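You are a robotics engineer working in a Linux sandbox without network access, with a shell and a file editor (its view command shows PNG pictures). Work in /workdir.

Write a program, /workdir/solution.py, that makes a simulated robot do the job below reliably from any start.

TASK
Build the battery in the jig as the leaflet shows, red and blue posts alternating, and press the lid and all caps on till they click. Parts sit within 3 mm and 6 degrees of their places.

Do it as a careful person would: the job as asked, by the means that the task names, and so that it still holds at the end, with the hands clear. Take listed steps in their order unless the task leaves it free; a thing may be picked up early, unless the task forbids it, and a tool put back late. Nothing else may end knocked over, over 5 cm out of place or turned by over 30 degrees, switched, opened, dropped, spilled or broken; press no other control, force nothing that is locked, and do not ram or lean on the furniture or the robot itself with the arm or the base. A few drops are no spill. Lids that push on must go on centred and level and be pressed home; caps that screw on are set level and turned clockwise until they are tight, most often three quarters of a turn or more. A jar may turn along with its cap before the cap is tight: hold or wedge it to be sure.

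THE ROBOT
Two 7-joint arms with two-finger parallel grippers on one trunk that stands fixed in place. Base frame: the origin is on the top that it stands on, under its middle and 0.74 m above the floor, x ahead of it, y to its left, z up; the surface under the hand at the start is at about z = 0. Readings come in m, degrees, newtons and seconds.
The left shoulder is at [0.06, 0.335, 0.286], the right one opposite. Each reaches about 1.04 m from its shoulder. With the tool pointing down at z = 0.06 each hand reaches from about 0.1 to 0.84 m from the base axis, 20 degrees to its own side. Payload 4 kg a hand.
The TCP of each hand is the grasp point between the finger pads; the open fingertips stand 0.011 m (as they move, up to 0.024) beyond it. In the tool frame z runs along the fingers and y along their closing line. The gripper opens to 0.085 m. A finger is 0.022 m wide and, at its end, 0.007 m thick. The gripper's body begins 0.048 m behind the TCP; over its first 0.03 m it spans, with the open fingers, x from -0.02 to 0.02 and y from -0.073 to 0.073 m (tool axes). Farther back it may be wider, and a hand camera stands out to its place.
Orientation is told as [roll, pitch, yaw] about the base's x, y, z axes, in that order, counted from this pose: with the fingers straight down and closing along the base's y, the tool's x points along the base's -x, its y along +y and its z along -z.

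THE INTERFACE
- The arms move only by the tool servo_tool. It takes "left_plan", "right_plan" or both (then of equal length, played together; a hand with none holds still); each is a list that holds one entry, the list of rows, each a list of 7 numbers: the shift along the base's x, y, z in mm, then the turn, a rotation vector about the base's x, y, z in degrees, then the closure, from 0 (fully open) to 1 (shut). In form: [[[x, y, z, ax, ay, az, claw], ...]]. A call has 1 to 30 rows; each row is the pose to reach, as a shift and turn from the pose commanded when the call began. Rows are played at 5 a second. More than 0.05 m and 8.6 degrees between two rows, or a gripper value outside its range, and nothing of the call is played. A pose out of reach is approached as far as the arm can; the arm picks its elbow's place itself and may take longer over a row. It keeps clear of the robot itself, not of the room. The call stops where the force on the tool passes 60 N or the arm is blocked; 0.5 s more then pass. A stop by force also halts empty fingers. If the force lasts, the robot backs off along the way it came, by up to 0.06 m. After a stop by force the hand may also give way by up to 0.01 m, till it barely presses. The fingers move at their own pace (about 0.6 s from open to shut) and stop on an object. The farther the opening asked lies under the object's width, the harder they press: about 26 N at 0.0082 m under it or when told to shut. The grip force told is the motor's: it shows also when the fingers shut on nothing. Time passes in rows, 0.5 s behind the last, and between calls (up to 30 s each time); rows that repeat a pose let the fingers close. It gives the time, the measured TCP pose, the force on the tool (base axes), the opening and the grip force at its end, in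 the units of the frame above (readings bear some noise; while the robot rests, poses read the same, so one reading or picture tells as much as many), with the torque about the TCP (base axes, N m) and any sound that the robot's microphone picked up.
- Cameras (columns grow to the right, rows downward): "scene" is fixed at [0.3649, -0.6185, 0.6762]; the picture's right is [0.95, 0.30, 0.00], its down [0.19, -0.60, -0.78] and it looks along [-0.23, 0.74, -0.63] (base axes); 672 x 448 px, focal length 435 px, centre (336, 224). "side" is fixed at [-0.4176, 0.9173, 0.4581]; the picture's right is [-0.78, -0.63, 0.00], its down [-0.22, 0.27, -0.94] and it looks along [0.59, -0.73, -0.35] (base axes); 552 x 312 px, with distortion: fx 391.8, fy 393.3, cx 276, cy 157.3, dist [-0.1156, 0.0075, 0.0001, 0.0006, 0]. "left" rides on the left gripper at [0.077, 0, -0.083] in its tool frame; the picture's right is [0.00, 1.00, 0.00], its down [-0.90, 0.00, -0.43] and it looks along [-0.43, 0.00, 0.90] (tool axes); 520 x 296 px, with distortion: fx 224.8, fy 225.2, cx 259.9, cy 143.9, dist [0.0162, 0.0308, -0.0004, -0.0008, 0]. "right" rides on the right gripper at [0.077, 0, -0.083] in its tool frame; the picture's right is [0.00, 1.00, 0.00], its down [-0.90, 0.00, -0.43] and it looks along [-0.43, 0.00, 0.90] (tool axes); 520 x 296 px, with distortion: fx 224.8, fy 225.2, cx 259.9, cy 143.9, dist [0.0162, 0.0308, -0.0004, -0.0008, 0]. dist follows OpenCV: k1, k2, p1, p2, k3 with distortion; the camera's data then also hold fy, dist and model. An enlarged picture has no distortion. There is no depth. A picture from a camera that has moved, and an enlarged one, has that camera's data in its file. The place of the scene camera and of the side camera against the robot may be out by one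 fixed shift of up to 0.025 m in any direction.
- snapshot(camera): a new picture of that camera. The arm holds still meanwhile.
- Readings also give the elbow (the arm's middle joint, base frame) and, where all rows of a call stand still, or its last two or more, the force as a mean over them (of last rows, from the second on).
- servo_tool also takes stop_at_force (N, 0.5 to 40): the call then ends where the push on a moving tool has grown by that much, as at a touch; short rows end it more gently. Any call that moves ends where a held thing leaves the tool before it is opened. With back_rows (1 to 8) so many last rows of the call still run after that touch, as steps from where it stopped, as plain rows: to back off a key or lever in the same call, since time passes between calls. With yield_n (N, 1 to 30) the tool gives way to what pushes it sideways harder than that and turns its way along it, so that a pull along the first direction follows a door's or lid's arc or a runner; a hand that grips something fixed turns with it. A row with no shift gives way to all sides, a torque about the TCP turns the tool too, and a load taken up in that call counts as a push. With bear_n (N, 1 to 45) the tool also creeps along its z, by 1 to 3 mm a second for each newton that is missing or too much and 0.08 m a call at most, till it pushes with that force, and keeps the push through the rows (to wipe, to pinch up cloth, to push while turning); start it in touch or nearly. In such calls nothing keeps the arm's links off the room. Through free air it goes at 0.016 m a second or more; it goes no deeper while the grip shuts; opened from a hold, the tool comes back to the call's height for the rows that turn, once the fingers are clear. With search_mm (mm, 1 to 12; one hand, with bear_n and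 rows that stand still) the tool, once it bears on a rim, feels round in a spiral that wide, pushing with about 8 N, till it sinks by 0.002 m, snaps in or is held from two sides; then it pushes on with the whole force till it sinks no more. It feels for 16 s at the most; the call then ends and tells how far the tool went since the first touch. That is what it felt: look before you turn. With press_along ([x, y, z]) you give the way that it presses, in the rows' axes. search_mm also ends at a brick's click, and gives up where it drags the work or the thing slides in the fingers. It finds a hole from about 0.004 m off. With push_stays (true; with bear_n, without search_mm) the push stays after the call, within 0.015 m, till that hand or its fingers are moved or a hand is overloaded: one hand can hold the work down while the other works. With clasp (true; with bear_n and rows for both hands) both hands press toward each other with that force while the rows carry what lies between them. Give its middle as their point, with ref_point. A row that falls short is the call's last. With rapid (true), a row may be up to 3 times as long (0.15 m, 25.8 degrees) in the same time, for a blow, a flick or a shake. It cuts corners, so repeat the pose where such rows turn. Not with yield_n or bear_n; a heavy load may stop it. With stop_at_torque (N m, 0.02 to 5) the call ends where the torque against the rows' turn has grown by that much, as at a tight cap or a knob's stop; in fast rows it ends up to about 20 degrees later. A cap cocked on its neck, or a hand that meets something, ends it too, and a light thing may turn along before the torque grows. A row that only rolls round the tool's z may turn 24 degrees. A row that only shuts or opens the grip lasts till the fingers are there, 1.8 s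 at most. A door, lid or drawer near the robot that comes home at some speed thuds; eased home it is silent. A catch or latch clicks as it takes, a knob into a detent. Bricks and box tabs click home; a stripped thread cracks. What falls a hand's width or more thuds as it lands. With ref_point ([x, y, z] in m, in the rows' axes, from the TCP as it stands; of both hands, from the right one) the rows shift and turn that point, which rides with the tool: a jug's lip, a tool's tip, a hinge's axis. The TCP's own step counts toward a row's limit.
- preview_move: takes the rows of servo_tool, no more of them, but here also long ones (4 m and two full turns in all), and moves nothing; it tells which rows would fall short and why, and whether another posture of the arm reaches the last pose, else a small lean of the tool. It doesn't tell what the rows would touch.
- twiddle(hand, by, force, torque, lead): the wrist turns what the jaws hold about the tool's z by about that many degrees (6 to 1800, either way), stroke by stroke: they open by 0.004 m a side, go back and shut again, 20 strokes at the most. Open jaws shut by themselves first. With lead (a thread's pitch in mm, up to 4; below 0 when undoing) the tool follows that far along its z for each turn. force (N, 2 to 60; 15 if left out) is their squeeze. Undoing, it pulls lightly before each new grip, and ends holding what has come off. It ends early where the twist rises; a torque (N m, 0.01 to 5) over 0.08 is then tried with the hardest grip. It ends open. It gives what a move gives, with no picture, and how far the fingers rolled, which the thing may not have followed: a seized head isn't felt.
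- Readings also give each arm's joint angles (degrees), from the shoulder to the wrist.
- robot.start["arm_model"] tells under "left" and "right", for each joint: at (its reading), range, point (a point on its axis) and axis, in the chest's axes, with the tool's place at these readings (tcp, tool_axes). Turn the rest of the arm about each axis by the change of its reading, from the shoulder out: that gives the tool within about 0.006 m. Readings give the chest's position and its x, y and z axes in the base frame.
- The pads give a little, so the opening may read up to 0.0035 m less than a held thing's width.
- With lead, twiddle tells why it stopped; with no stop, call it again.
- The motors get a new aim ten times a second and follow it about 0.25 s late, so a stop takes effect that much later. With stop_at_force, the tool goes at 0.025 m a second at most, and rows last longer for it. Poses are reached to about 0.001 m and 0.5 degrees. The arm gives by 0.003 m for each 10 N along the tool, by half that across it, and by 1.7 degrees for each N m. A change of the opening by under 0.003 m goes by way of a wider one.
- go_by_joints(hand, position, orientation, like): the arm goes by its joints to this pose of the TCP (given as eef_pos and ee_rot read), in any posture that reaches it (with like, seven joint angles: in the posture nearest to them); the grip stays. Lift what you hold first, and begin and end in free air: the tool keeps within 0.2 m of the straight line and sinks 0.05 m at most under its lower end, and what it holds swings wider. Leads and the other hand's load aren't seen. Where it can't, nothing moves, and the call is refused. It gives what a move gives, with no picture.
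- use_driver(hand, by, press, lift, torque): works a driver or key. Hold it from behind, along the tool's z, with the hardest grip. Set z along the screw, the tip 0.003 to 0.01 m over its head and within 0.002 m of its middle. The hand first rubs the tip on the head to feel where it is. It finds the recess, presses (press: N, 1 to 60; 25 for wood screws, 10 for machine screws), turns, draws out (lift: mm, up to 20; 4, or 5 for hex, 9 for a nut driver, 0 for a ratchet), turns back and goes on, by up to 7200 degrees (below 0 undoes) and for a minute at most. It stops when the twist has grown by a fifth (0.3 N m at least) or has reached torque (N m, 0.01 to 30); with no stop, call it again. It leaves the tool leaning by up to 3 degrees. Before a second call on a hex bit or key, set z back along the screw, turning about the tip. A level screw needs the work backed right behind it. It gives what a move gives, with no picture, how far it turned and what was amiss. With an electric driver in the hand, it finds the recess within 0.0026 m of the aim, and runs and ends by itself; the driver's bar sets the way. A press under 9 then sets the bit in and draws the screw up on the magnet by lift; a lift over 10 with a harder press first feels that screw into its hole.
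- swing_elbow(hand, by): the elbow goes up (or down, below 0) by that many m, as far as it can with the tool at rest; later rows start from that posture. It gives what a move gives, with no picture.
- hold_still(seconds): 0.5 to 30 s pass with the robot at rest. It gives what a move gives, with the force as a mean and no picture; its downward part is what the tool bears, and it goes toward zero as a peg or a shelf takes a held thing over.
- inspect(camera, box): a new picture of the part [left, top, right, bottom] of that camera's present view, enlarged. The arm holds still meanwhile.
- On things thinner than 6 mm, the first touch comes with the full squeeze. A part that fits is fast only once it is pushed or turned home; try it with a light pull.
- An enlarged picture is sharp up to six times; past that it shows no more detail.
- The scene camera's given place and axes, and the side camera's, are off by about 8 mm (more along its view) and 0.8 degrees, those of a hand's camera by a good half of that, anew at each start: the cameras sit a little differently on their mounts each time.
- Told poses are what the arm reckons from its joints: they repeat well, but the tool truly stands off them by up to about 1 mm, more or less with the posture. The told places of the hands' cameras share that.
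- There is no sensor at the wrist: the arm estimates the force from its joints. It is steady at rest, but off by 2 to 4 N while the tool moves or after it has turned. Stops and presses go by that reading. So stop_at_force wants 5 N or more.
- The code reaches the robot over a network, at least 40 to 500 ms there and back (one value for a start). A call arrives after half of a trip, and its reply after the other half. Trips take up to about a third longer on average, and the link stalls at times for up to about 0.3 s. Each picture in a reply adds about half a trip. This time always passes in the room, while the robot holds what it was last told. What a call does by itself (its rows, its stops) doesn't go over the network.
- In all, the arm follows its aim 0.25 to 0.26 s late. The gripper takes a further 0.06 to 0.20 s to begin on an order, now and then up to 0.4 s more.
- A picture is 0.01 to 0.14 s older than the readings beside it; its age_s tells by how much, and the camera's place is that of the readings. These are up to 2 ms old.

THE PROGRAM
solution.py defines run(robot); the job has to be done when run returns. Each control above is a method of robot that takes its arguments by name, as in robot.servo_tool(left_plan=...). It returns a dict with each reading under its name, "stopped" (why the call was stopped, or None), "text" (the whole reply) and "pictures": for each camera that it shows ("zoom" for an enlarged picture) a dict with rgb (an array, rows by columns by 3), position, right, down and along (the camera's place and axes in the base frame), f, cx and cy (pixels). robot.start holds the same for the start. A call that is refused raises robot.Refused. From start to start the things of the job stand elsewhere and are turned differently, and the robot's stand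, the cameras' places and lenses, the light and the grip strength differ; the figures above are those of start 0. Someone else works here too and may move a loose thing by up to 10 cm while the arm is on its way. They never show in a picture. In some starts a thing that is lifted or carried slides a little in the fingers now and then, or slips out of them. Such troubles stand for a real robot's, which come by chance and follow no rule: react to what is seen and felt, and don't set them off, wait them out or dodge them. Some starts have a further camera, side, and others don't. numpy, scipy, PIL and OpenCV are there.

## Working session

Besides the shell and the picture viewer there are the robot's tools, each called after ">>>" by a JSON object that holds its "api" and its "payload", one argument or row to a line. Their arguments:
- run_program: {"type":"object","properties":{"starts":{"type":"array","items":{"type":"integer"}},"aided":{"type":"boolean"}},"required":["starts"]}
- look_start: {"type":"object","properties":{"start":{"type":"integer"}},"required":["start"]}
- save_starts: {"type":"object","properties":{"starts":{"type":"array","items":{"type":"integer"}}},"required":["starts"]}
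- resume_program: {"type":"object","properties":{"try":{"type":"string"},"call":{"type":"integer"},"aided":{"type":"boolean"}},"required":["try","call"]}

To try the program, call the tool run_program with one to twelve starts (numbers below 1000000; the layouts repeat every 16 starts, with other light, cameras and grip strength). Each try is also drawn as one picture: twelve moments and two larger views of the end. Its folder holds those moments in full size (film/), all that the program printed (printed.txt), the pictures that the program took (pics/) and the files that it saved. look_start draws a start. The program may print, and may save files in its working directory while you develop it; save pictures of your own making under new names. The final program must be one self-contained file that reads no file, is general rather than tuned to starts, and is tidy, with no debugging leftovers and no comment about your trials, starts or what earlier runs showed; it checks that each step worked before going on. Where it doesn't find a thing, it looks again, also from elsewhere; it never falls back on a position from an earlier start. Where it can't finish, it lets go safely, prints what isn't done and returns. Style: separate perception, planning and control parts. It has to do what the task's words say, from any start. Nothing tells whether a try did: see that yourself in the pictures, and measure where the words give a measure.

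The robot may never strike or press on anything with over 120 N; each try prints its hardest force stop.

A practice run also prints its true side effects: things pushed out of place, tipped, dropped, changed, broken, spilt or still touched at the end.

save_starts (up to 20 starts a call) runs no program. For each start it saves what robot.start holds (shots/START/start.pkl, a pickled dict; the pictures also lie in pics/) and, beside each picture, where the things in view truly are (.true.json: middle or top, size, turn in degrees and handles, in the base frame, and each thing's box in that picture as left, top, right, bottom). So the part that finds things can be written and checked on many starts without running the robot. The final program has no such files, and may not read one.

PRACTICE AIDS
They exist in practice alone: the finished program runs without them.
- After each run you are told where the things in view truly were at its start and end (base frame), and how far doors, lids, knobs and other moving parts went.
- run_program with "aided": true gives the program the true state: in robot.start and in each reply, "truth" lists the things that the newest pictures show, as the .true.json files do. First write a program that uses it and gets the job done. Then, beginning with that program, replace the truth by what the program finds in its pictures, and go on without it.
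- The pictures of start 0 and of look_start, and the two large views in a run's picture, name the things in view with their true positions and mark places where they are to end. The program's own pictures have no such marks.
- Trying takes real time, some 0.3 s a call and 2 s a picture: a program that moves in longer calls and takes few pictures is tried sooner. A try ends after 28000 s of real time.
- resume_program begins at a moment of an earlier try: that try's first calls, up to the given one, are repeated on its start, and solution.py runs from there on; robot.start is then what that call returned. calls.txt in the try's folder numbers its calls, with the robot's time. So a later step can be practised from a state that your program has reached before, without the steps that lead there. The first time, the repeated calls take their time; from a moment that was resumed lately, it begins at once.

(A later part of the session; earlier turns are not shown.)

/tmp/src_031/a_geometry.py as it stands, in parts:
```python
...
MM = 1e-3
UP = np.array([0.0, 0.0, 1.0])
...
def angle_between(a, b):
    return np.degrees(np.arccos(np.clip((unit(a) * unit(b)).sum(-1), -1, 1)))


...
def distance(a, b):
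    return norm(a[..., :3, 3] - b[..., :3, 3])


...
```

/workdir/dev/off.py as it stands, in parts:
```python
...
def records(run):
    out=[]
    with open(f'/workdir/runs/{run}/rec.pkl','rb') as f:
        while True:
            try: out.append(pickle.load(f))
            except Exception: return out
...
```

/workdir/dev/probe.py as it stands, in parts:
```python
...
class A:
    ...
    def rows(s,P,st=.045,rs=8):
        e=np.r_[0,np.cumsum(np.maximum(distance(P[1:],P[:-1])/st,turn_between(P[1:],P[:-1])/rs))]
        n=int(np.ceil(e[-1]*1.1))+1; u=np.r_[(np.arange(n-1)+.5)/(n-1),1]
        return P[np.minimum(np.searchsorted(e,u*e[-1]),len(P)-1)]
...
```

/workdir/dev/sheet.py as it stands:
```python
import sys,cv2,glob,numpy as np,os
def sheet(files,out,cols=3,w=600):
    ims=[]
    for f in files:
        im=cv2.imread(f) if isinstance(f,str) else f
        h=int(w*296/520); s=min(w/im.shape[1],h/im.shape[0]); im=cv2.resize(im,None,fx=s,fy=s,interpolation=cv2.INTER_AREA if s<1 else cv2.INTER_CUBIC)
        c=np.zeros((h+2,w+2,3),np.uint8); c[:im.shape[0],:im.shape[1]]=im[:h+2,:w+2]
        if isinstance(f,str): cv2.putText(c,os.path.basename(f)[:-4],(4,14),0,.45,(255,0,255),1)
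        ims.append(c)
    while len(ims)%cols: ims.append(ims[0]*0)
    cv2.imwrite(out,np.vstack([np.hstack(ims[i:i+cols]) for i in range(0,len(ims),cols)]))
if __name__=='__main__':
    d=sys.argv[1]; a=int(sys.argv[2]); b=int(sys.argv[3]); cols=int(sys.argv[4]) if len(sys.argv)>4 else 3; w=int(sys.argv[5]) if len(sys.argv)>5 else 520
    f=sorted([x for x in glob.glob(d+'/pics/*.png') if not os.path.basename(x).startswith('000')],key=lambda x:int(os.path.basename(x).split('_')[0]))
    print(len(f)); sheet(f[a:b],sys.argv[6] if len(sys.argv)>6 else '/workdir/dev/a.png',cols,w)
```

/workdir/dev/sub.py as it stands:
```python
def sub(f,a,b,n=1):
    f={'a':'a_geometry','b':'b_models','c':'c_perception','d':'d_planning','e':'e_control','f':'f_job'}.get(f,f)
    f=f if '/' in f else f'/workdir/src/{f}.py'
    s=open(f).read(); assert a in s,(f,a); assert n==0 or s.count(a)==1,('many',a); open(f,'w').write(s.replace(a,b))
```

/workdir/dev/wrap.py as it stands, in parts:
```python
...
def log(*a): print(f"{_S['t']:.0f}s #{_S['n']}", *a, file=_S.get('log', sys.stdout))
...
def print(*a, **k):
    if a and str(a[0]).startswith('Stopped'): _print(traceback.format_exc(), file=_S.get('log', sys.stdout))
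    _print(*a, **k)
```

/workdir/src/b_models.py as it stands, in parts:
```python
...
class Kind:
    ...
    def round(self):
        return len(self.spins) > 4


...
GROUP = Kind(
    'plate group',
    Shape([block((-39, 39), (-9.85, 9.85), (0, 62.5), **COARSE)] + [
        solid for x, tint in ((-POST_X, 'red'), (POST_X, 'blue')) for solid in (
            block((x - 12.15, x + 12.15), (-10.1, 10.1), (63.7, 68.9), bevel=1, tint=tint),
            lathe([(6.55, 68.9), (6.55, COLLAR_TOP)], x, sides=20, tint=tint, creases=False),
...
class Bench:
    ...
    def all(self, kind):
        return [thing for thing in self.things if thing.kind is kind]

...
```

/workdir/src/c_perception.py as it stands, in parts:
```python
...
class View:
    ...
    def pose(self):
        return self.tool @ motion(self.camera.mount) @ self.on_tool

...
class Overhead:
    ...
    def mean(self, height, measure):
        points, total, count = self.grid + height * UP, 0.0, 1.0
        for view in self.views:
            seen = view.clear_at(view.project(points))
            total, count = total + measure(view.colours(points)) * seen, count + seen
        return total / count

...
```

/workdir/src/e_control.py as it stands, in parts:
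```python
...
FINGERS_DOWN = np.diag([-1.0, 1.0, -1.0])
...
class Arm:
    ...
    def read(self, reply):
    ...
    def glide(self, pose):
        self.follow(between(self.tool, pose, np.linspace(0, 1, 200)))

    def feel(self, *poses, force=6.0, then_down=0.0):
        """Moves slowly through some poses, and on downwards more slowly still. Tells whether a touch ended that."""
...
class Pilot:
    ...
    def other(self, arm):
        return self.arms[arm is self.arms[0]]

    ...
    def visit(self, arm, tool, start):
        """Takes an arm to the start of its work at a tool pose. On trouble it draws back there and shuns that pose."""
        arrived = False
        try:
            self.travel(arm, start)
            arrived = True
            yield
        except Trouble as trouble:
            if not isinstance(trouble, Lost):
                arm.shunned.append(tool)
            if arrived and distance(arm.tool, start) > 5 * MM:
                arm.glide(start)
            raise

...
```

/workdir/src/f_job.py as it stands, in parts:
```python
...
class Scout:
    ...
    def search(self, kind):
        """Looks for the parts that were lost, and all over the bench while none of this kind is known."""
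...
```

```bash
cd /workdir && python3 - <<'E'
exec(open('dev/sub.py').read())
sub('e','''            if arrived and distance(arm.tool, start) > 5 * MM:
                arm.glide(start)
            raise''','''            for _ in range(2):
                if arrived and distance(arm.tool, start) > 5 * MM:
                    arm.feel(start, force=30.0)
            raise''')
E
grep -B5 -A1 "TROUBLE a plate group is not" runs/039_start123/log.txt runs/038_start116/log.txt -h | grep -E "take|put|refit|lower|TROUBLE" | cut -c1-170; grep -B7 "not close as" runs/038_start116/log.txt | grep -E "take|put|refit|lower|TROUBLE|set_f" | cut -c1-170; echo; grep -B32 "held badly" runs/039_start132/log.txt | grep -E "take|put|refit|lower|TROUBLE" | cut -c1-170; grep -A60 "DONE vent cap of cell 5" runs/039_start133/log.txt | grep -E " add |take|TROUBLE" | cut -c1-150
```

```text
251s #127   refit held plate group sup 0.83 [440.8 -58.4 99.1 yaw -90.3 tilt 0.4] moved [ 1.1 -0.9 -1.2] [-0.5 -0.2  0. ] 
258s #129 lower off [ 0.1  0.1 -0.3] 
261s #132   refit  plate group sup 0.55 NONE moved [0. 0. 0.] [ 0.  0. -0.] 
261s #132 __init__ TROUBLE a plate group is not where it was 
698s #281 take right plate group [425.7 512.1 25.0 yaw 124.7 tilt 102.4] w 78 lean 42 in tool [-34.6  -0.   25.2]
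734s #286   refit  plate group sup 0.60 NONE moved [0. 0. 0.] [ 0. -0.  0.] 
734s #286 __init__ TROUBLE a plate group is not where it was 
896s #338 take left plate group [400.5 -197.2 10.1 yaw 135.4 tilt 90.0] w 53 lean 15 in tool [-84.8  -0.   37.3]
914s #343   refit  plate group sup 0.14 NONE moved [0. 0. 0.] [ 0.  0. -0.] 
914s #343 __init__ TROUBLE a plate group is not where it was 
270s #126   refit held plate group sup 0.78 [239.4 -61.8 97.7 yaw -44.8 tilt 0.1] moved [-0.6  1.2 -2.1] [-0.2  0.3 -0.1] 
279s #128 lower off [-0.2 -0.5 -6.7] 
282s #131   refit  plate group sup 0.59 NONE moved [0. 0. 0.] [ 0.  0. -0.] 
282s #131 __init__ TROUBLE a plate group is not where it was 
600s #224 __init__ TROUBLE the fingers did not close as planned 
601s #225 take left plate group [168.8 466.0 0.0 yaw -0.0 tilt 0.0] w 53 lean 30 in tool [47.8  0.  85.6]
609s #228   refit  plate group sup 0.59 NONE moved [0. 0. 0.] [ 0. -0.  0.] 
609s #228 __init__ TROUBLE a plate group is not where it was 
580s #217 take left plate group [169.1 465.2 0.0 yaw 0.1 tilt 0.0] w 53 lean 30 in tool [-47.8   0.   85.6]
592s #221   refit  plate group sup 0.72 [168.7 465.9 0.1 yaw -0.0 tilt 0.1] moved [-0.4  0.8  0.1] [-0.1  0.1  0.1] 
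598s #223 set_fingers 0.0 -> 56.8 F [-1.1, 0.0, 2.0] 
600s #224 set_fingers 64.6 -> 64.3 F [-0.3, -0.7, 2.2] 
600s #224 __init__ TROUBLE the fingers did not close as planned 

1226s #541   refit  vent cap sup 0.90 [-15.8 -126.7 11.1 yaw -155.7 tilt 0.1] moved [-1.7  1.5  0.1] [-0.1  0.1 -0. ] 
1233s #544 put left seat [204.9 137.4 117.2 yaw 74.9 tilt 0.0] lean 15
1245s #548   refit held vent cap sup 0.96 [205.3 137.1 152.2 yaw 75.0 tilt 1.5] moved [-0.2 -0.8  0.7] [-0.3  1.  -0.1] 
1245s #549   refit  lid sup 0.98 [199.7 200.9 77.1 yaw 0.1 tilt 0.0] moved [ 0.7  2.  -0.4] [ 0.   0.  -0.1] 
1249s #551 lower off [0.1 0.2 3.1] 
1255s #555   refit  vent cap sup 1.00 [205.6 139.5 118.6 yaw 75.1 tilt 0.1] moved [-0.1  0.1  0.1] [-0.1  0.1 -0. ] 
1255s #555 take left red terminal cap [4.6 -170.9 8.5 yaw 115.4 tilt 0.0] w 19 lean 30 in tool [-7.2  0.  19.4]
1260s #557   refit  red terminal cap sup 1.00 [6.0 -169.8 9.0 yaw 115.4 tilt 0.1] moved [1.4 1.1 0.5] [-0.   0.1 -0. ] 
1267s #560 put left seat [169.0 260.4 114.7 yaw -135.1 tilt 0.0] lean 30
1288s #566   refit held red terminal cap sup 0.79 [165.1 262.6 162.1 yaw -133.7 tilt 13.3] moved [-3.4  1.8 12.2] [-0.6 13.2 -1. ] 
1288s #567   refit  lid sup 0.95 [199.7 201.3 77.1 yaw -0.4 tilt 0.0] moved [ 0.8  2.4 -0.3] [-0.2 -0.   0.3] 
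1311s #573 __init__ TROUBLE a red terminal cap was held badly and has been set down 
1069s #472 __init__ TROUBLE a vent cap has been slid out of a corner 
1089s #484 add vent cap [84.9 -8.3 9.0 yaw 32.4 tilt 90.0] 
1114s #488 __init__ TROUBLE a vent cap has been slid out of a corner 
1137s #500 add vent cap [83.4 -4.6 9.0 yaw 27.5 tilt 90.0] 
1172s #507 __init__ TROUBLE a vent cap has been slid out of a corner 
1206s #523 add vent cap [83.1 -1.8 9.0 yaw 24.0 tilt 90.0] 
1238s #528 __init__ TROUBLE a vent cap has been slid out of a corner 
```

```bash
cd /workdir && python3 - <<'E'
import sys,re; sys.path.insert(0,'dev')
from off import *
for fn in sorted(glob.glob('runs/03[2-9]*/log.txt')):
    txt=open(fn).read(); ms=list(re.finditer(r'#(\d+) __init__ TROUBLE a (.*?) has been slid',txt))
    if not ms: continue
    run=fn.split('/')[1]; R=records(run)
    if R[0][2]['time']>0: continue
    for m in ms:
        n=int(m[1]); side=[k for k in R[n-1][1] if 'plan' in k][0][:-5]
        a,b=R[n-2][2],R[n-1][2]; rows=np.array(R[n-1][1][side+'_plan'][0])
        before=re.findall(r' (?:add|refit ) '+m[2]+r'.*?\[(\S+ \S+ \S+) yaw (\S+) tilt (\S+)\]',txt[:m.start()])[-1]; after=re.search(r' add '+m[2]+r' \[(\S+ \S+ \S+)',txt[m.end():])
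        T=Rotation.from_euler('xyz',a[side+'_ee_rot'],degrees=True).as_matrix()@FINGERS_DOWN
        print(run[9:],m[2][:5],before,'->',after and after[1],'| z',T[:,2].round(1),'asked',rows[-1,:2].round(),'went',((np.array(b[side+'_eef_pos'])-a[side+'_eef_pos'])*1e3).round(),'F',b[side+'_ft_force'],'stop',bool(a['stopped']),bool(b['stopped']))
E
```

```text
85 vent  ('205.4 -136.4 119.4', '-105.1', '0.0') -> 84.0 -8.3 9.0 | z [-0.4 -0.8 -0.5] asked [35. 20.] went [35. 20. -3.] F [-0.4, -0.7, -1.3] stop True False
85 vent  ('84.0 -8.3 9.0', '35.4', '90.0') -> 82.0 -2.7 9.0 | z [-0.4 -0.6 -0.7] asked [20. 35.] went [19. 34. -3.] F [-2.0, -2.1, -1.5] stop True False
85 vent  ('82.0 -2.7 9.0', '27.3', '90.0') -> 78.9 4.7 9.0 | z [-0.4 -0.6 -0.7] asked [ 0. 40.] went [-1. 40. -3.] F [-0.1, -0.9, -0.5] stop True False
85 red t ('142.6 -279.3 14.5', '136.5', '0.0') -> 150.4 -279.0 14.4 | z [-0.3  0.  -1. ] asked [40.  0.] went [40.  1. -4.] F [-0.9, -1.3, -0.7] stop True False
1 lid ('348.5 16.5 39.8', '0.0', '178.3') -> 348.3 15.2 39.8 | z [-0. -0. -1.] asked [ 0. 40.] went [ 1. 41. -3.] F [-0.6, 0.4, 0.2] stop False False
1 lid ('343.0 15.9 40.0', '-1.2', '178.2') -> 342.9 14.7 40.0 | z [-0. -0. -1.] asked [-20. -35.] went [-20. -34.  -4.] F [0.6, 0.6, -3.0] stop False False
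1 lid ('387.0 -343.4 42.8', '-17.4', '175.2') -> 398.8 -345.9 43.0 | z [-0.  0. -1.] asked [ 39. -10.] went [ 39. -11.  -3.] F [-0.5, -1.0, -0.9] stop False False
88 cell  ('179.3 174.2 91.0', '90.2', '179.6') -> 176.5 175.7 90.3 | z [ 0.1  0.4 -0.9] asked [-40.   0.] went [-40.  -1.  -3.] F [0.2, 0.4, -3.9] stop True False
101 plate ('263.5 1.2 38.5', '89.9', '89.8') -> 263.2 3.6 38.3 | z [-0. -0. -1.] asked [35. 20.] went [34. 20. -3.] F [-2.1, -1.4, -2.9] stop True False
101 plate ('263.2 3.6 38.3', '89.8', '90.4') -> 263.3 3.0 37.9 | z [-0.  0. -1.] asked [35. 20.] went [34. 19. -3.] F [-4.3, -2.6, -1.8] stop True False
101 plate ('263.3 3.0 37.9', '90.2', '89.5') -> 263.8 3.6 37.4 | z [ 0. -0. -1.] asked [35. 20.] went [34. 20. -3.] F [0.8, -0.9, -2.1] stop True False
101 plate ('263.8 3.6 37.4', '90.0', '89.7') -> 263.3 2.7 37.8 | z [ 0.  0. -1.] asked [35. 20.] went [34. 19. -3.] F [0.2, -2.5, 0.3] stop True False
101 plate ('263.3 2.7 37.8', '89.8', '89.9') -> 267.0 9.4 32.5 | z [ 0. -0. -1.] asked [35. 20.] went [35. 18. -3.] F [-1.5, -1.1, -1.9] stop True False
112 vent  ('106.4 -267.8 9.0', '148.3', '90.0') -> 111.7 -267.2 8.9 | z [-0.4 -0.1 -0.9] asked [40.  0.] went [39.  1. -3.] F [-1.8, 0.8, 0.1] stop True False
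112 vent  ('111.4 -266.9 8.9', '140.6', '61.9') -> 111.5 -267.5 8.7 | z [-0.4 -0.4 -0.8] asked [ 39. -10.] went [39. -9. -3.] F [0.1, -1.1, -1.3] stop True False
112 vent  ('111.3 -267.3 8.8', '140.4', '63.1') -> 107.3 -263.8 9.0 | z [-0.6 -0.  -0.8] asked [ 39. -10.] went [ 38. -10.  -3.] F [-0.6, 0.4, 0.9] stop True False
112 vent  ('107.3 -263.8 9.0', '140.2', '90.0') -> 108.2 -259.4 9.0 | z [-0.1 -0.4 -0.9] asked [ 39. -10.] went [ 39. -10.  -3.] F [0.3, -0.4, 2.0] stop True False
112 vent  ('108.2 -259.4 9.0', '131.3', '90.0') -> 106.4 -258.5 9.0 | z [-0.5 -0.  -0.9] asked [ 39. -10.] went [ 39. -11.  -4.] F [-0.5, 0.6, -1.3] stop True False
119 red t ('120.2 -458.7 25.4', '78.1', '0.0') -> 176.2 -419.1 9.5 | z [-0.1  0.4 -0.9] asked [28. 28.] went [29. 28. -3.] F [-1.1, 0.3, -3.0] stop True False
120 plate ('200.1 189.0 11.6', '179.8', '0.0') -> 377.7 466.8 10.1 | z [ 0.  -0.5 -0.9] asked [ 0. 40.] went [ 1. 39. -3.] F [-1.0, 0.2, 1.2] stop True False
133 vent  ('205.6 -137.1 120.7', '120.3', '0.0') -> 84.9 -8.3 9.0 | z [-0.4 -0.7 -0.5] asked [35. 20.] went [34. 19. -4.] F [-0.9, 0.3, -0.8] stop True False
133 vent  ('84.9 -8.3 9.0', '32.4', '90.0') -> 83.4 -4.6 9.0 | z [-0.2 -0.7 -0.7] asked [20. 35.] went [21. 34. -3.] F [-0.4, -0.8, -0.9] stop True False
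133 vent  ('83.4 -4.6 9.0', '27.5', '90.0') -> 83.1 -1.8 9.0 | z [-0.2 -0.7 -0.7] asked [20. 35.] went [20. 34. -3.] F [1.1, 0.4, -0.1] stop True False
133 vent  ('83.1 -1.8 9.0', '24.0', '90.0') -> 81.4 10.2 9.0 | z [-0.4  0.  -0.9] asked [ 0. 40.] went [-0. 40. -3.] F [-0.4, -0.9, 0.4] stop True False
```

```bash
cd /workdir && grep -n -A6 "if not isinstance(trouble, Lost)" src/e_control.py && grep -n -A7 "def add_rack" src/f_job.py && cat build.py && ls runs | tail -3 && df -h . | tail -1
```

```text
247:            if not isinstance(trouble, Lost):
248-                arm.shunned.append(tool)
249-            for _ in range(2):
250-                if arrived and distance(arm.tool, start) > 5 * MM:
251-                    arm.feel(start, force=30.0)
252-            raise
253-
106:    def add_rack(self):
107-        """The rack is under the groups that stand upright above the bench."""
108-        for group in self.bench.all(GROUP):
109-            if group.pose[2, 3] > 2 * MM and angle_between(group.pose[:3, 2], UP) < 10:
110-                slot = self.bench.add(RACK_SLOT, level(group.pose[:3, 3] * [1, 1, 0], heading(group.pose)))
111-                group.pose = slot.pose @ shift(z=RACK_FLOOR * MM)
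112-
113-    def new_leads(self, views, examined):
import glob,sys
text='\n\n\n'.join(open(f).read().strip('\n') for f in sorted(glob.glob('/workdir/src/*.py')))+'\n'
if 'final' not in sys.argv:
    text+='\n\n'+open('/workdir/dev/wrap.py').read()
    for a in sys.argv[1:]: text+='\n\n'+open(f'/workdir/dev/{a}.py').read()
open('/workdir/solution.py','w').write(text); compile(text,'s','exec'); print(text.count('\n'),'lines')
039_start132
039_start133
039_start134
/dev/vda        252G   14G   69G  17% /
```

```bash
cd /workdir && python3 - <<'E'
exec(open('dev/sub.py').read())
sub('f','''        """The rack is under the groups that stand upright above the bench."""
        for group in self.bench.all(GROUP):
            if group.pose[2, 3] > 2 * MM and angle_between(group.pose[:3, 2], UP) < 10:
''','''        """The rack is under the groups that stand upright and, with their neighbours, above the bench."""
        upright = [group for group in self.bench.all(GROUP) if angle_between(group.pose[:3, 2], UP) < 10]
        for group in upright:
            if np.mean([other.pose[2, 3] for other in upright if distance(other.pose, group.pose) < 0.055]) > 2 * MM:
''')
E
python3 build.py
```

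```text
2387 lines
```

>>> {"api": "run_program", "payload": {
  "starts": [135,136,137,138,139,140,141,142,143,144,145,146]
}}

```text
start 135: the program ran to its end; ended at 1012 s after 434 calls; force stops 0; side effects: none; picture: runs/040_start135/film.png
truly, at the start (base frame, m): plate group middle [0.17, 0.21, 0.05], turned -90.0 degrees; plate group middle [0.17, 0.162, 0.05], turned -90.0 degrees; plate group middle [0.17, 0.114, 0.05], turned -90.0 degrees; plate group middle [0.17, 0.066, 0.05], turned -90.0 degrees; plate group middle [0.17, 0.018, 0.05], turned -90.0 degrees; plate group middle [0.17, -0.03, 0.05], turned -90.0 degrees; cell link middle [0.19, -0.576, 0.005], turned 109.0 degrees; cell link middle [0.116, -0.094, 0.01], turned -57.0 degrees; cell link middle [0.315, -0.28, 0.005], turned -79.0 degrees; cell link middle [0.052, -0.183, 0.005], turned -2.0 degrees; cell link middle [0.202, -0.49, 0.005], turned -90.0 degrees; battery lid middle [0.275, -0.522, 0.02], turned -88.0 degrees; vent cap middle [0.088, -0.252, 0.011], turned -155.0 degrees; vent cap middle [0.048, -0.691, 0.011], turned -89.0 degrees; vent cap middle [0.102, -0.416, 0.011], turned -148.0 degrees; vent cap middle [0.436, -0.515, 0.011], turned -85.0 degrees
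truly, at the end (base frame, m): plate group middle [0.2, -0.261, 0.055], turned 90.0 degrees; plate group middle [0.2, -0.212, 0.055], turned 90.0 degrees; plate group middle [0.2, -0.164, 0.055], turned 90.0 degrees; plate group middle [0.2, -0.237, 0.055], turned -90.0 degrees; plate group middle [0.2, -0.188, 0.055], turned -90.0 degrees; plate group middle [0.2, -0.138, 0.055], turned -90.0 degrees; cell link middle [0.178, -0.225, 0.091], turned -90.0 degrees; cell link middle [0.222, -0.2, 0.091], turned -90.0 degrees; cell link middle [0.222, -0.249, 0.091], turned -91.0 degrees; cell link middle [0.222, -0.151, 0.091], turned 90.0 degrees; cell link middle [0.178, -0.175, 0.091], turned 89.0 degrees; battery lid middle [0.2, -0.2, 0.097], turned -90.0 degrees; vent cap middle [0.206, -0.212, 0.118], turned 26.0 degrees; vent cap middle [0.206, -0.187, 0.118], turned -19.0 degrees; vent cap middle [0.206, -0.236, 0.118], turned -31.0 degrees; vent cap middle [0.206, -0.163, 0.118], turned -44.0 degrees
The battery is built.

start 136: the program ran to its end; ended at 1644 s after 674 calls; force stops 0; side effects: none; picture: runs/040_start136/film.png
truly, at the start (base frame, m): plate group middle [0.17, 0.61, 0.05], turned -90.0 degrees; plate group middle [0.17, 0.562, 0.05], turned -90.0 degrees; plate group middle [0.17, 0.514, 0.05], turned -90.0 degrees; plate group middle [0.17, 0.466, 0.05], turned -90.0 degrees; plate group middle [0.17, 0.418, 0.05], turned -90.0 degrees; plate group middle [0.17, 0.37, 0.05], turned -90.0 degrees; cell link middle [0.023, -0.202, 0.005], turned -153.0 degrees; cell link middle [0.307, 0.201, 0.005], turned -87.0 degrees; cell link middle [0.004, -0.148, 0.005], turned -37.0 degrees; cell link middle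 [0.154, -0.254, 0.008], turned -80.0 degrees; cell link middle [0.353, -0.059, 0.005], turned 155.0 degrees; battery lid middle [0.375, -0.213, 0.02], turned 10.0 degrees; vent cap middle [0.263, 0.033, 0.017], turned -71.0 degrees; vent cap middle [0.057, 0.193, 0.011], turned -100.0 degrees; vent cap middle [0.224, -0.066, 0.011], turned 27.0 degrees; vent cap middle [0.004, 0.115, 0.011], turned 113.0 degrees
truly, at the end (base frame, m): plate group middle [0.2, 0.262, 0.055], turned -90.0 degrees; plate group middle [0.2, 0.213, 0.055], turned -90.0 degrees; plate group middle [0.2, 0.164, 0.055], turned -90.0 degrees; plate group middle [0.2, 0.189, 0.055], turned 90.0 degrees; plate group middle [0.2, 0.237, 0.055], turned 89.0 degrees; plate group middle [0.2, 0.139, 0.055], turned 90.0 degrees; cell link middle [0.223, 0.201, 0.091], turned 90.0 degrees; cell link middle [0.178, 0.178, 0.091], turned -91.0 degrees; cell link middle [0.223, 0.152, 0.091], turned -90.0 degrees; cell link middle [0.178, 0.224, 0.091], turned 90.0 degrees; cell link middle [0.222, 0.249, 0.091], turned -90.0 degrees; battery lid middle [0.2, 0.2, 0.097], turned -90.0 degrees; vent cap middle [0.206, 0.213, 0.118], turned -49.0 degrees; vent cap middle [0.206, 0.188, 0.118], turned -59.0 degrees; vent cap middle [0.206, 0.139, 0.118], turned -11.0 degrees; vent cap middle [0.206, 0.237, 0.118], turned 87.0 degrees
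plate group in cell 3: a plate group is not where it was
plate group in cell 2: a plate group has slipped out of the fingers
plate group in cell 2: a plate group has slipped out of the fingers
plate group in cell 2: a plate group has slipped out of the fingers
plate group in cell 6: a plate group has slipped out of the fingers
plate group in cell 6: a plate group is not where it was
plate group in cell 6: a plate group is not where it was
vent cap of cell 5: a vent cap is not where it was
blue terminal cap: a blue terminal cap has slipped out of the fingers
The battery is built.

start 137: the program ran to its end; ended at 1502 s after 643 calls; force stops 0; side effects: none; picture: runs/040_start137/film.png
truly, at the start (base frame, m): plate group middle [0.17, 0.31, 0.05], turned -90.0 degrees; plate group middle [0.17, 0.262, 0.05], turned -90.0 degrees; plate group middle [0.17, 0.214, 0.05], turned -90.0 degrees; plate group middle [0.17, 0.166, 0.05], turned -90.0 degrees; plate group middle [0.17, 0.118, 0.05], turned -90.0 degrees; plate group middle [0.17, 0.07, 0.05], turned -90.0 degrees; cell link middle [0.144, -0.225, 0.008], turned 172.0 degrees; cell link middle [0.307, 0.057, 0.005], turned -12.0 degrees; cell link middle [0.042, -0.127, 0.005], turned -58.0 degrees; cell link middle [0.225, -0.232, 0.008], turned 178.0 degrees; cell link middle [0.32, -0.098, 0.005], turned -60.0 degrees; battery lid middle [0.348, -0.52, 0.02], turned 120.0 degrees; vent cap middle [0.281, -0.163, 0.011], turned 149.0 degrees; vent cap middle [0.024, -0.461, 0.011], turned 4.0 degrees; vent cap middle [0.347, -0.232, 0.011], turned 98.0 degrees; vent cap middle [0.139, -0.307, 0.017], turned 99.0 degrees
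truly, at the end (base frame, m): plate group middle [0.2, -0.162, 0.055], turned 90.0 degrees; plate group middle [0.201, -0.113, 0.055], turned 90.0 degrees; plate group middle [0.201, -0.063, 0.055], turned 90.0 degrees; plate group middle [0.2, -0.137, 0.055], turned -90.0 degrees; cell link middle [0.223, -0.052, 0.091], turned -90.0 degrees; cell link middle [0.223, -0.101, 0.091], turned -89.0 degrees; cell link middle [0.179, -0.076, 0.091], turned 90.0 degrees; cell link middle [0.223, -0.15, 0.091], turned -90.0 degrees; battery lid middle [0.201, -0.101, 0.097], turned -90.0 degrees; vent cap middle [0.207, -0.064, 0.118], turned 133.0 degrees; vent cap middle [0.207, -0.162, 0.118], turned -157.0 degrees; vent cap middle [0.207, -0.04, 0.118], turned 101.0 degrees; vent cap middle [0.207, -0.138, 0.118], turned 14.0 degrees; vent cap middle [0.207, -0.089, 0.118], turned -56.0 degrees; vent cap middle [0.207, -0.113, 0.118], turned -115.0 degrees; red terminal cover middle [0.171, -0.04, 0.115], turned 70.0 degrees
cell link 3-4: a cell link has slipped out of the fingers
vent cap of cell 2: a lid is not where it was
The battery is built.

start 138: the program ran to its end; ended at 1390 s after 626 calls; force stops 0; side effects: none; picture: runs/040_start138/film.png
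truly, at the start (base frame, m): plate group middle [0.17, 0.21, 0.05], turned -90.0 degrees; plate group middle [0.17, 0.162, 0.05], turned -90.0 degrees; plate group middle [0.17, 0.114, 0.05], turned -90.0 degrees; plate group middle [0.17, 0.066, 0.05], turned -90.0 degrees; plate group middle [0.17, 0.018, 0.05], turned -90.0 degrees; plate group middle [0.17, -0.03, 0.05], turned -90.0 degrees; cell link middle [0.31, -0.273, 0.005], turned -35.0 degrees; cell link middle [0.178, -0.083, 0.01], turned 83.0 degrees; cell link middle [0.241, -0.483, 0.005], turned -132.0 degrees; cell link middle [0.012, -0.63, 0.005], turned -28.0 degrees; cell link middle [0.014, -0.164, 0.005], turned 144.0 degrees; battery lid middle [0.274, -0.669, 0.02], turned 88.0 degrees; vent cap middle [0.095, -0.196, 0.011], turned 13.0 degrees; vent cap middle [0.232, -0.55, 0.011], turned -139.0 degrees; vent cap middle [0.089, -0.267, 0.011], turned 98.0 degrees; vent cap middle [0.322, -0.324, 0.011], turned -34.0 degrees
truly, at the end (base frame, m): plate group middle [0.2, -0.261, 0.055], turned 90.0 degrees; plate group middle [0.2, -0.212, 0.055], turned 90.0 degrees; plate group middle [0.201, -0.164, 0.055], turned 90.0 degrees; plate group middle [0.2, -0.236, 0.055], turned -90.0 degrees; plate group middle [0.201, -0.188, 0.055], turned -90.0 degrees; plate group middle [0.2, -0.138, 0.055], turned -90.0 degrees; cell link middle [0.223, -0.151, 0.091], turned -89.0 degrees; cell link middle [0.178, -0.225, 0.091], turned -90.0 degrees; cell link middle [0.18, -0.176, 0.091], turned 91.0 degrees; cell link middle [0.223, -0.2, 0.091], turned 90.0 degrees; battery lid middle [0.2, -0.2, 0.097], turned -90.0 degrees; vent cap middle [0.206, -0.163, 0.118], turned 73.0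 degrees; vent cap middle [0.206, -0.212, 0.118], turned -42.0 degrees; vent cap middle [0.207, -0.261, 0.118], turned -154.0 degrees; vent cap middle [0.206, -0.139, 0.118], turned -42.0 degrees; vent cap middle [0.206, -0.188, 0.118], turned 176.0 degrees
plate group in cell 6: the part came down on something
lid: a lid has slipped out of the fingers
lid: a lid is not where it was
vent cap of cell 6: a vent cap has slipped out of the fingers
vent cap of cell 6: a vent cap has slipped out of the fingers
vent cap of cell 6: a vent cap has been slid out of a corner
The battery is built.

start 139: the program ran to its end; ended at 1369 s after 546 calls; force stops 0; side effects: none; picture: runs/040_start139/film.png
truly, at the start (base frame, m): plate group middle [0.17, 0.61, 0.05], turned -90.0 degrees; plate group middle [0.17, 0.562, 0.05], turned -90.0 degrees; plate group middle [0.17, 0.514, 0.05], turned -90.0 degrees; plate group middle [0.17, 0.466, 0.05], turned -90.0 degrees; plate group middle [0.17, 0.418, 0.05], turned -90.0 degrees; plate group middle [0.17, 0.37, 0.05], turned -90.0 degrees; cell link middle [0.091, 0.119, 0.005], turned -157.0 degrees; cell link middle [0.057, 0.232, 0.005], turned 0.0 degrees; cell link middle [0.333, 0.268, 0.005], turned 128.0 degrees; cell link middle [0.048, 0.173, 0.005], turned -140.0 degrees; cell link middle [0.295, 0.331, 0.005], turned -20.0 degrees; battery lid middle [0.269, -0.124, 0.02], turned -90.0 degrees; vent cap middle [0.355, -0.065, 0.011], turned -101.0 degrees; vent cap middle [-0.003, -0.217, 0.011], turned 115.0 degrees; vent cap middle [0.305, 0.158, 0.011], turned 94.0 degrees; vent cap middle [0.037, -0.194, 0.011], turned 68.0 degrees
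truly, at the end (base frame, m): plate group middle [0.201, 0.262, 0.055], turned -90.0 degrees; plate group middle [0.2, 0.213, 0.055], turned -90.0 degrees; plate group middle [0.201, 0.164, 0.055], turned -90.0 degrees; plate group middle [0.201, 0.238, 0.055], turned 90.0 degrees; plate group middle [0.201, 0.188, 0.055], turned 90.0 degrees; plate group middle [0.201, 0.139, 0.055], turned 90.0 degrees; cell link middle [0.223, 0.152, 0.091], turned 90.0 degrees; cell link middle [0.178, 0.175, 0.091], turned -91.0 degrees; cell link middle [0.223, 0.201, 0.091], turned 89.0 degrees; cell link middle [0.223, 0.25, 0.091], turned -90.0 degrees; cell link middle [0.179, 0.226, 0.091], turned -91.0 degrees; battery lid middle [0.201, 0.201, 0.097], turned -90.0 degrees; vent cap middle [0.207, 0.213, 0.118], turned -67.0 degrees; vent cap middle [0.207, 0.139, 0.118], turned -172.0 degrees; vent cap middle [0.206, 0.237, 0.118], turned 147.0 degrees; vent cap middle [0.207, 0.164, 0.118], turned 177.0 degrees
plate group in cell 2: the part came down on something
plate group in cell 4: the part came down on something
plate group in cell 6: the part came down on something
The battery is built.

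start 140: the program ran to its end; ended at 1057 s after 480 calls; force stops 0; side effects: none; picture: runs/040_start140/film.png
truly, at the start (base frame, m): plate group middle [0.17, 0.21, 0.05], turned -90.0 degrees; plate group middle [0.17, 0.162, 0.05], turned -90.0 degrees; plate group middle [0.17, 0.114, 0.05], turned -90.0 degrees; plate group middle [0.17, 0.066, 0.05], turned -90.0 degrees; plate group middle [0.17, 0.018, 0.05], turned -90.0 degrees; plate group middle [0.17, -0.03, 0.05], turned -90.0 degrees; cell link middle [0.244, -0.375, 0.019], turned 46.0 degrees; cell link middle [0.198, -0.503, 0.005], turned 46.0 degrees; cell link middle [0.168, -0.32, 0.008], turned -171.0 degrees; cell link middle [-0.001, -0.573, 0.005], turned 135.0 degrees; cell link middle [0.357, -0.267, 0.005], turned 175.0 degrees; battery lid middle [0.338, -0.509, 0.02], turned -175.0 degrees; vent cap middle [0.094, -0.22, 0.011], turned 147.0 degrees; vent cap middle [0.039, -0.196, 0.011], turned 107.0 degrees; vent cap middle [0.019, -0.674, 0.011], turned 125.0 degrees; vent cap middle [0.124, -0.73, 0.011], turned -98.0 degrees
truly, at the end (base frame, m): plate group middle [0.2, -0.261, 0.055], turned 90.0 degrees; plate group middle [0.199, -0.212, 0.055], turned 90.0 degrees; plate group middle [0.2, -0.163, 0.055], turned 90.0 degrees; plate group middle [0.2, -0.236, 0.055], turned -90.0 degrees; plate group middle [0.2, -0.188, 0.055], turned -90.0 degrees; plate group middle [0.199, -0.139, 0.055], turned -90.0 degrees; cell link middle [0.221, -0.199, 0.091], turned 91.0 degrees; cell link middle [0.178, -0.176, 0.091], turned -90.0 degrees; cell link middle [0.178, -0.225, 0.091], turned 90.0 degrees; cell link middle [0.222,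 -0.249, 0.091], turned -90.0 degrees; cell link middle [0.222, -0.151, 0.091], turned -90.0 degrees; battery lid middle [0.2, -0.201, 0.097], turned -90.0 degrees; vent cap middle [0.206, -0.237, 0.118], turned 82.0 degrees; vent cap middle [0.206, -0.164, 0.118], turned 140.0 degrees; vent cap middle [0.206, -0.188, 0.118], turned -42.0 degrees; vent cap middle [0.206, -0.262, 0.118], turned -91.0 degrees
vent cap of cell 3: a vent cap has gone
The battery is built.

start 141: the program ran to its end; ended at 1040 s after 465 calls; force stops 0; side effects: none; picture: runs/040_start141/film.png
truly, at the start (base frame, m): plate group middle [0.17, 0.31, 0.05], turned -90.0 degrees; plate group middle [0.17, 0.262, 0.05], turned -90.0 degrees; plate group middle [0.17, 0.214, 0.05], turned -90.0 degrees; plate group middle [0.17, 0.166, 0.05], turned -90.0 degrees; plate group middle [0.17, 0.118, 0.05], turned -90.0 degrees; plate group middle [0.17, 0.07, 0.05], turned -90.0 degrees; cell link middle [0.295, -0.335, 0.005], turned 68.0 degrees; cell link middle [0.078, -0.14, 0.005], turned 63.0 degrees; cell link middle [0.219, 0.019, 0.01], turned -45.0 degrees; cell link middle [0.022, -0.145, 0.005], turned -113.0 degrees; cell link middle [0.302, 0.06, 0.005], turned -51.0 degrees; battery lid middle [0.392, -0.447, 0.02], turned 19.0 degrees; vent cap middle [0.237, -0.362, 0.011], turned -156.0 degrees; vent cap middle [0.135, -0.274, 0.017], turned 97.0 degrees; vent cap middle [0.022, -0.4, 0.011], turned -32.0 degrees; vent cap middle [0.267, -0.469, 0.011], turned 129.0 degrees
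truly, at the end (base frame, m): plate group middle [0.2, -0.161, 0.055], turned 90.0 degrees; plate group middle [0.2, -0.112, 0.055], turned 90.0 degrees; plate group middle [0.2, -0.064, 0.055], turned 90.0 degrees; plate group middle [0.2, -0.137, 0.055], turned -90.0 degrees; plate group middle [0.201, -0.087, 0.055], turned -90.0 degrees; plate group middle [0.2, -0.039, 0.055], turned -90.0 degrees; cell link middle [0.223, -0.099, 0.091], turned 90.0 degrees; cell link middle [0.178, -0.075, 0.091], turned 90.0 degrees; cell link middle [0.222, -0.149, 0.091], turned -90.0 degrees; cell link middle [0.223, -0.051, 0.091], turned -90.0 degrees; battery lid middle [0.2, -0.1, 0.099], turned -90.0 degrees; vent cap middle [0.206, -0.039, 0.119], turned -156.0 degrees; vent cap middle [0.206, -0.137, 0.119], turned 125.0 degrees; vent cap middle [0.206, -0.161, 0.119], turned 146.0 degrees; vent cap middle [0.206, -0.112, 0.119], turned -139.0 degrees; vent cap middle [0.206, -0.063, 0.119], turned 89.0 degrees
lid: a lid is not where it was
The battery is built.

start 142: the program ran to its end; ended at 1327 s after 563 calls; force stops 0; side effects: none; picture: runs/040_start142/film.png
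truly, at the start (base frame, m): plate group middle [0.17, 0.31, 0.05], turned -90.0 degrees; plate group middle [0.17, 0.262, 0.05], turned -90.0 degrees; plate group middle [0.17, 0.214, 0.05], turned -90.0 degrees; plate group middle [0.17, 0.166, 0.05], turned -90.0 degrees; plate group middle [0.17, 0.118, 0.05], turned -90.0 degrees; plate group middle [0.17, 0.07, 0.05], turned -90.0 degrees; cell link middle [0.307, -0.257, 0.013], turned 157.0 degrees; cell link middle [0.134, -0.066, 0.013], turned -90.0 degrees; cell link middle [0.369, -0.478, 0.005], turned 136.0 degrees; cell link middle [0.033, -0.086, 0.005], turned 55.0 degrees; cell link middle [0.087, -0.585, 0.005], turned -17.0 degrees; battery lid middle [0.269, -0.419, 0.02], turned -90.0 degrees; vent cap middle [0.302, -0.151, 0.011], turned -57.0 degrees; vent cap middle [0.086, -0.063, 0.011], turned 21.0 degrees; vent cap middle [0.018, -0.221, 0.011], turned -60.0 degrees; vent cap middle [0.157, -0.219, 0.009], turned -3.0 degrees
truly, at the end (base frame, m): plate group middle [0.2, -0.112, 0.055], turned 90.0 degrees; plate group middle [0.199, -0.162, 0.055], turned 90.0 degrees; plate group middle [0.199, -0.064, 0.055], turned 89.0 degrees; plate group middle [0.199, -0.137, 0.055], turned -91.0 degrees; plate group middle [0.199, -0.088, 0.055], turned -90.0 degrees; plate group middle [0.2, -0.039, 0.055], turned -91.0 degrees; cell link middle [0.221, -0.099, 0.091], turned 90.0 degrees; cell link middle [0.222, -0.051, 0.091], turned -91.0 degrees; cell link middle [0.222, -0.149, 0.091], turned 90.0 degrees; cell link middle [0.176, -0.075, 0.091], turned 89.0 degrees; battery lid middle [0.2, -0.1, 0.097], turned -90.0 degrees; vent cap middle [0.206, -0.064, 0.118], turned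 -103.0 degrees; vent cap middle [0.206, -0.137, 0.118], turned -2.0 degrees; vent cap middle [0.206, -0.113, 0.118], turned 45.0 degrees; vent cap middle [0.206, -0.162, 0.118], turned -93.0 degrees; vent cap middle [0.206, -0.039, 0.118], turned 71.0 degrees
plate group in cell 5: a plate group has slipped out of the fingers
plate group in cell 4: a plate group has slipped out of the fingers
plate group in cell 4: a plate group has slipped out of the fingers
cell link 4-5: a cell link is not where it was
The battery is built.

start 143: the program ran to its end; ended at 2098 s after 866 calls; force stops 0; side effects: nb vent1 on the floor; picture: runs/040_start143/film.png
truly, at the start (base frame, m): plate group middle [0.17, 0.21, 0.05], turned -90.0 degrees; plate group middle [0.17, 0.162, 0.05], turned -90.0 degrees; plate group middle [0.17, 0.114, 0.05], turned -90.0 degrees; plate group middle [0.17, 0.066, 0.05], turned -90.0 degrees; plate group middle [0.17, 0.018, 0.05], turned -90.0 degrees; plate group middle [0.17, -0.03, 0.05], turned -90.0 degrees; cell link middle [0.295, -0.075, 0.005], turned -63.0 degrees; cell link middle [0.359, -0.356, 0.005], turned -142.0 degrees; cell link middle [0.317, -0.258, 0.005], turned 42.0 degrees; cell link middle [0.024, -0.185, 0.005], turned -3.0 degrees; cell link middle [0.07, -0.126, 0.005], turned -156.0 degrees; battery lid middle [0.24, -0.516, 0.02], turned 102.0 degrees; vent cap middle [0.031, -0.611, 0.011], turned -172.0 degrees; vent cap middle [0.146, -0.417, 0.014], turned 73.0 degrees; vent cap middle [0.211, -0.721, 0.011], turned 19.0 degrees; vent cap middle [0.354, -0.526, 0.011], turned -106.0 degrees
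truly, at the end (base frame, m): plate group middle [0.2, -0.261, 0.055], turned 90.0 degrees; plate group middle [0.2, -0.212, 0.055], turned 90.0 degrees; plate group middle [0.2, -0.162, 0.055], turned 90.0 degrees; plate group middle [0.201, -0.236, 0.055], turned -90.0 degrees; plate group middle [0.199, -0.186, 0.055], turned -90.0 degrees; plate group middle [0.2, -0.138, 0.055], turned -90.0 degrees; cell link middle [0.179, -0.225, 0.091], turned -90.0 degrees; cell link middle [0.221, -0.199, 0.091], turned 91.0 degrees; cell link middle [0.223, -0.249, 0.091], turned 90.0 degrees; cell link middle [0.221, -0.149, 0.091], turned -90.0 degrees; battery lid middle [0.2, -0.199, 0.097], turned -90.0 degrees; vent cap middle [0.205, -0.211, 0.119], turned -83.0 degrees; vent cap middle [0.124, -0.639, -0.731], turned 171.0 degrees; vent cap middle [0.206, -0.162, 0.118], turned 86.0 degrees; vent cap middle [0.206, -0.138, 0.118], turned -69.0 degrees; vent cap middle [0.206, -0.187, 0.118], turned 92.0 degrees
cell link 2-3: a cell link is not where it was
cell link 2-3: a cell link has gone
cell link 4-5: the fingers met something on their way to the part
vent cap of cell 5: a vent cap has been slid out of a corner
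vent cap of cell 5: a vent cap has slipped out of the fingers
vent cap of cell 5: a vent cap is not where it was
vent cap of cell 5: the part came down on something
vent cap of cell 5: the part came down on something
vent cap of cell 5: the part came down on something
vent cap of cell 5: the part came down on something
vent cap of cell 5: the part came down on something
vent cap of cell 5: the part came down on something
vent cap of cell 5: the part came down on something
vent cap of cell 5: the part came down on something
Stopped: the vent cap of cell 5 does not go in.
Not done: vent cap of cell 5, vent cap of cell 6, red terminal cap, blue terminal cap.

start 144: the program ran to its end; ended at 1403 s after 625 calls; force stops 0; side effects: none; picture: runs/040_start144/film.png
truly, at the start (base frame, m): plate group middle [0.17, 0.61, 0.05], turned -90.0 degrees; plate group middle [0.17, 0.562, 0.05], turned -90.0 degrees; plate group middle [0.17, 0.514, 0.05], turned -90.0 degrees; plate group middle [0.17, 0.466, 0.05], turned -90.0 degrees; plate group middle [0.17, 0.418, 0.05], turned -90.0 degrees; plate group middle [0.17, 0.37, 0.05], turned -90.0 degrees; cell link middle [0.304, 0.122, 0.005], turned 37.0 degrees; cell link middle [0.307, -0.021, 0.005], turned -125.0 degrees; cell link middle [0.047, 0.212, 0.005], turned -150.0 degrees; cell link middle [0.05, 0.097, 0.005], turned -166.0 degrees; cell link middle [0.166, 0.032, 0.017], turned 108.0 degrees; battery lid middle [0.314, -0.179, 0.02], turned -76.0 degrees; vent cap middle [0.008, 0.154, 0.011], turned 88.0 degrees; vent cap middle [0.161, -0.302, 0.011], turned 94.0 degrees; vent cap middle [0.366, 0.043, 0.011], turned 80.0 degrees; vent cap middle [0.114, 0.133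, 0.011], turned 164.0 degrees
truly, at the end (base frame, m): plate group middle [0.2, 0.262, 0.055], turned -90.0 degrees; plate group middle [0.2, 0.212, 0.055], turned -90.0 degrees; plate group middle [0.199, 0.164, 0.055], turned -90.0 degrees; plate group middle [0.2, 0.238, 0.055], turned 90.0 degrees; plate group middle [0.2, 0.188, 0.055], turned 90.0 degrees; plate group middle [0.2, 0.139, 0.055], turned 90.0 degrees; cell link middle [0.223, 0.2, 0.091], turned -90.0 degrees; cell link middle [0.177, 0.177, 0.091], turned 89.0 degrees; cell link middle [0.178, 0.225, 0.091], turned -90.0 degrees; battery lid middle [0.2, 0.201, 0.097], turned -90.0 degrees; vent cap middle [0.206, 0.262, 0.118], turned 63.0 degrees; vent cap middle [0.206, 0.139, 0.118], turned -146.0 degrees; vent cap middle [0.206, 0.164, 0.118], turned 177.0 degrees; vent cap middle [0.206, 0.188, 0.118], turned 48.0 degrees; red terminal cover middle [0.17, 0.262, 0.115], turned -146.0 degrees; blue terminal cover middle [0.17, 0.139, 0.115], turned -73.0 degrees
plate group in cell 3: a plate group has slipped out of the fingers
plate group in cell 4: a plate group has slipped out of the fingers
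plate group in cell 6: a plate group has slipped out of the fingers
cell link 1-2: a cell link has gone
vent cap of cell 6: a vent cap was held badly and has been set down
red terminal cap: a red terminal cap has slipped out of the fingers
The battery is built.

start 145: the program ran to its end; ended at 1392 s after 570 calls; force stops 0; side effects: none; picture: runs/040_start145/film.png
truly, at the start (base frame, m): plate group middle [0.17, 0.41, 0.05], turned -90.0 degrees; plate group middle [0.17, 0.362, 0.05], turned -90.0 degrees; plate group middle [0.17, 0.314, 0.05], turned -90.0 degrees; plate group middle [0.17, 0.266, 0.05], turned -90.0 degrees; plate group middle [0.17, 0.218, 0.05], turned -90.0 degrees; plate group middle [0.17, 0.17, 0.05], turned -90.0 degrees; cell link middle [0.286, -0.135, 0.012], turned -90.0 degrees; cell link middle [0.169, -0.219, 0.005], turned -176.0 degrees; cell link middle [0.479, -0.245, 0.005], turned 63.0 degrees; cell link middle [0.197, -0.311, 0.005], turned 133.0 degrees; cell link middle [0.058, -0.093, 0.005], turned 15.0 degrees; battery lid middle [0.27, -0.335, 0.02], turned -90.0 degrees; vent cap middle [0.163, -0.132, 0.014], turned -86.0 degrees; vent cap middle [0.112, -0.235, 0.011], turned -117.0 degrees; vent cap middle [0.031, -0.463, 0.011], turned 153.0 degrees; vent cap middle [0.197, -0.255, 0.011], turned 175.0 degrees
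truly, at the end (base frame, m): plate group middle [0.199, 0.037, 0.055], turned 90.0 degrees; plate group middle [0.199, -0.012, 0.055], turned 90.0 degrees; plate group middle [0.199, -0.061, 0.055], turned 90.0 degrees; plate group middle [0.2, -0.037, 0.055], turned -90.0 degrees; plate group middle [0.199, 0.012, 0.055], turned -90.0 degrees; plate group middle [0.2, 0.061, 0.055], turned -90.0 degrees; cell link middle [0.221, 0.001, 0.091], turned 90.0 degrees; cell link middle [0.177, -0.023, 0.091], turned 90.0 degrees; cell link middle [0.222, 0.05, 0.091], turned 89.0 degrees; cell link middle [0.222, -0.048, 0.091], turned 89.0 degrees; battery lid middle [0.2, 0.001, 0.098], turned -90.0 degrees; vent cap middle [0.205, -0.061, 0.118], turned -118.0 degrees; vent cap middle [0.205, -0.036, 0.118], turned -35.0 degrees; vent cap middle [0.205, 0.062, 0.118], turned -170.0 degrees; vent cap middle [0.205, 0.037, 0.118], turned 80.0 degrees; vent cap middle [0.205, 0.013, 0.118], turned -59.0 degrees
vent cap of cell 5: a vent cap is not where it was
The battery is built.

start 146: the program ran to its end; ended at 2121 s after 884 calls; force stops 0; side effects: none; picture: runs/040_start146/film.png
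truly, at the start (base frame, m): plate group middle [0.17, 0.56, 0.05], turned -90.0 degrees; plate group middle [0.17, 0.512, 0.05], turned -90.0 degrees; plate group middle [0.17, 0.464, 0.05], turned -90.0 degrees; plate group middle [0.17, 0.416, 0.05], turned -90.0 degrees; plate group middle [0.17, 0.368, 0.05], turned -90.0 degrees; plate group middle [0.17, 0.32, 0.05], turned -90.0 degrees; cell link middle [0.09, 0.103, 0.005], turned 57.0 degrees; cell link middle [0.008, -0.261, 0.005], turned 2.0 degrees; cell link middle [0.223, 0.03, 0.005], turned 164.0 degrees; cell link middle [0.31, -0.282, 0.005], turned -173.0 degrees; cell link middle [0.058, 0.245, 0.005], turned 164.0 degrees; battery lid middle [0.289, -0.154, 0.02], turned -87.0 degrees; vent cap middle [0.201, -0.13, 0.009], turned -89.0 degrees; vent cap middle [0.128, 0.003, 0.017], turned -15.0 degrees; vent cap middle [0.098, 0.046, 0.011], turned -139.0 degrees; vent cap middle [0.313, 0.115, 0.011], turned 100.0 degrees
truly, at the end (base frame, m): plate group middle [0.199, 0.088, 0.055], turned 90.0 degrees; plate group middle [0.2, 0.138, 0.055], turned 90.0 degrees; plate group middle [0.2, 0.211, 0.055], turned -90.0 degrees; plate group middle [0.2, 0.162, 0.055], turned -90.0 degrees; plate group middle [0.2, 0.114, 0.055], turned -90.0 degrees; plate group middle [0.2, 0.187, 0.055], turned 90.0 degrees; cell link middle [0.222, 0.15, 0.091], turned 90.0 degrees; cell link middle [0.178, 0.175, 0.091], turned 90.0 degrees; cell link middle [0.222, 0.199, 0.091], turned -90.0 degrees; cell link middle [0.222, 0.101, 0.091], turned 90.0 degrees; battery lid middle [0.2, 0.15, 0.097], turned -90.0 degrees; vent cap middle [0.206, 0.114, 0.118], turned -86.0 degrees; vent cap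 middle [0.206, 0.212, 0.118], turned -22.0 degrees; vent cap middle [0.206, 0.187, 0.118], turned -102.0 degrees; vent cap middle [0.206, 0.089, 0.118], turned -116.0 degrees; vent cap middle [0.206, 0.138, 0.118], turned 94.0 degrees
plate group in cell 1: a plate group has slipped out of the fingers
plate group in cell 1: a plate group has slipped out of the fingers
plate group in cell 1: a plate group has slipped out of the fingers
plate group in cell 4: a plate group is not where it was
cell link 5-6: a cell link has slipped out of the fingers
red terminal cap: a red terminal cap is not where it was
Stopped: no red terminal cap is to be seen.
Not done: red terminal cap, blue terminal cap.
```

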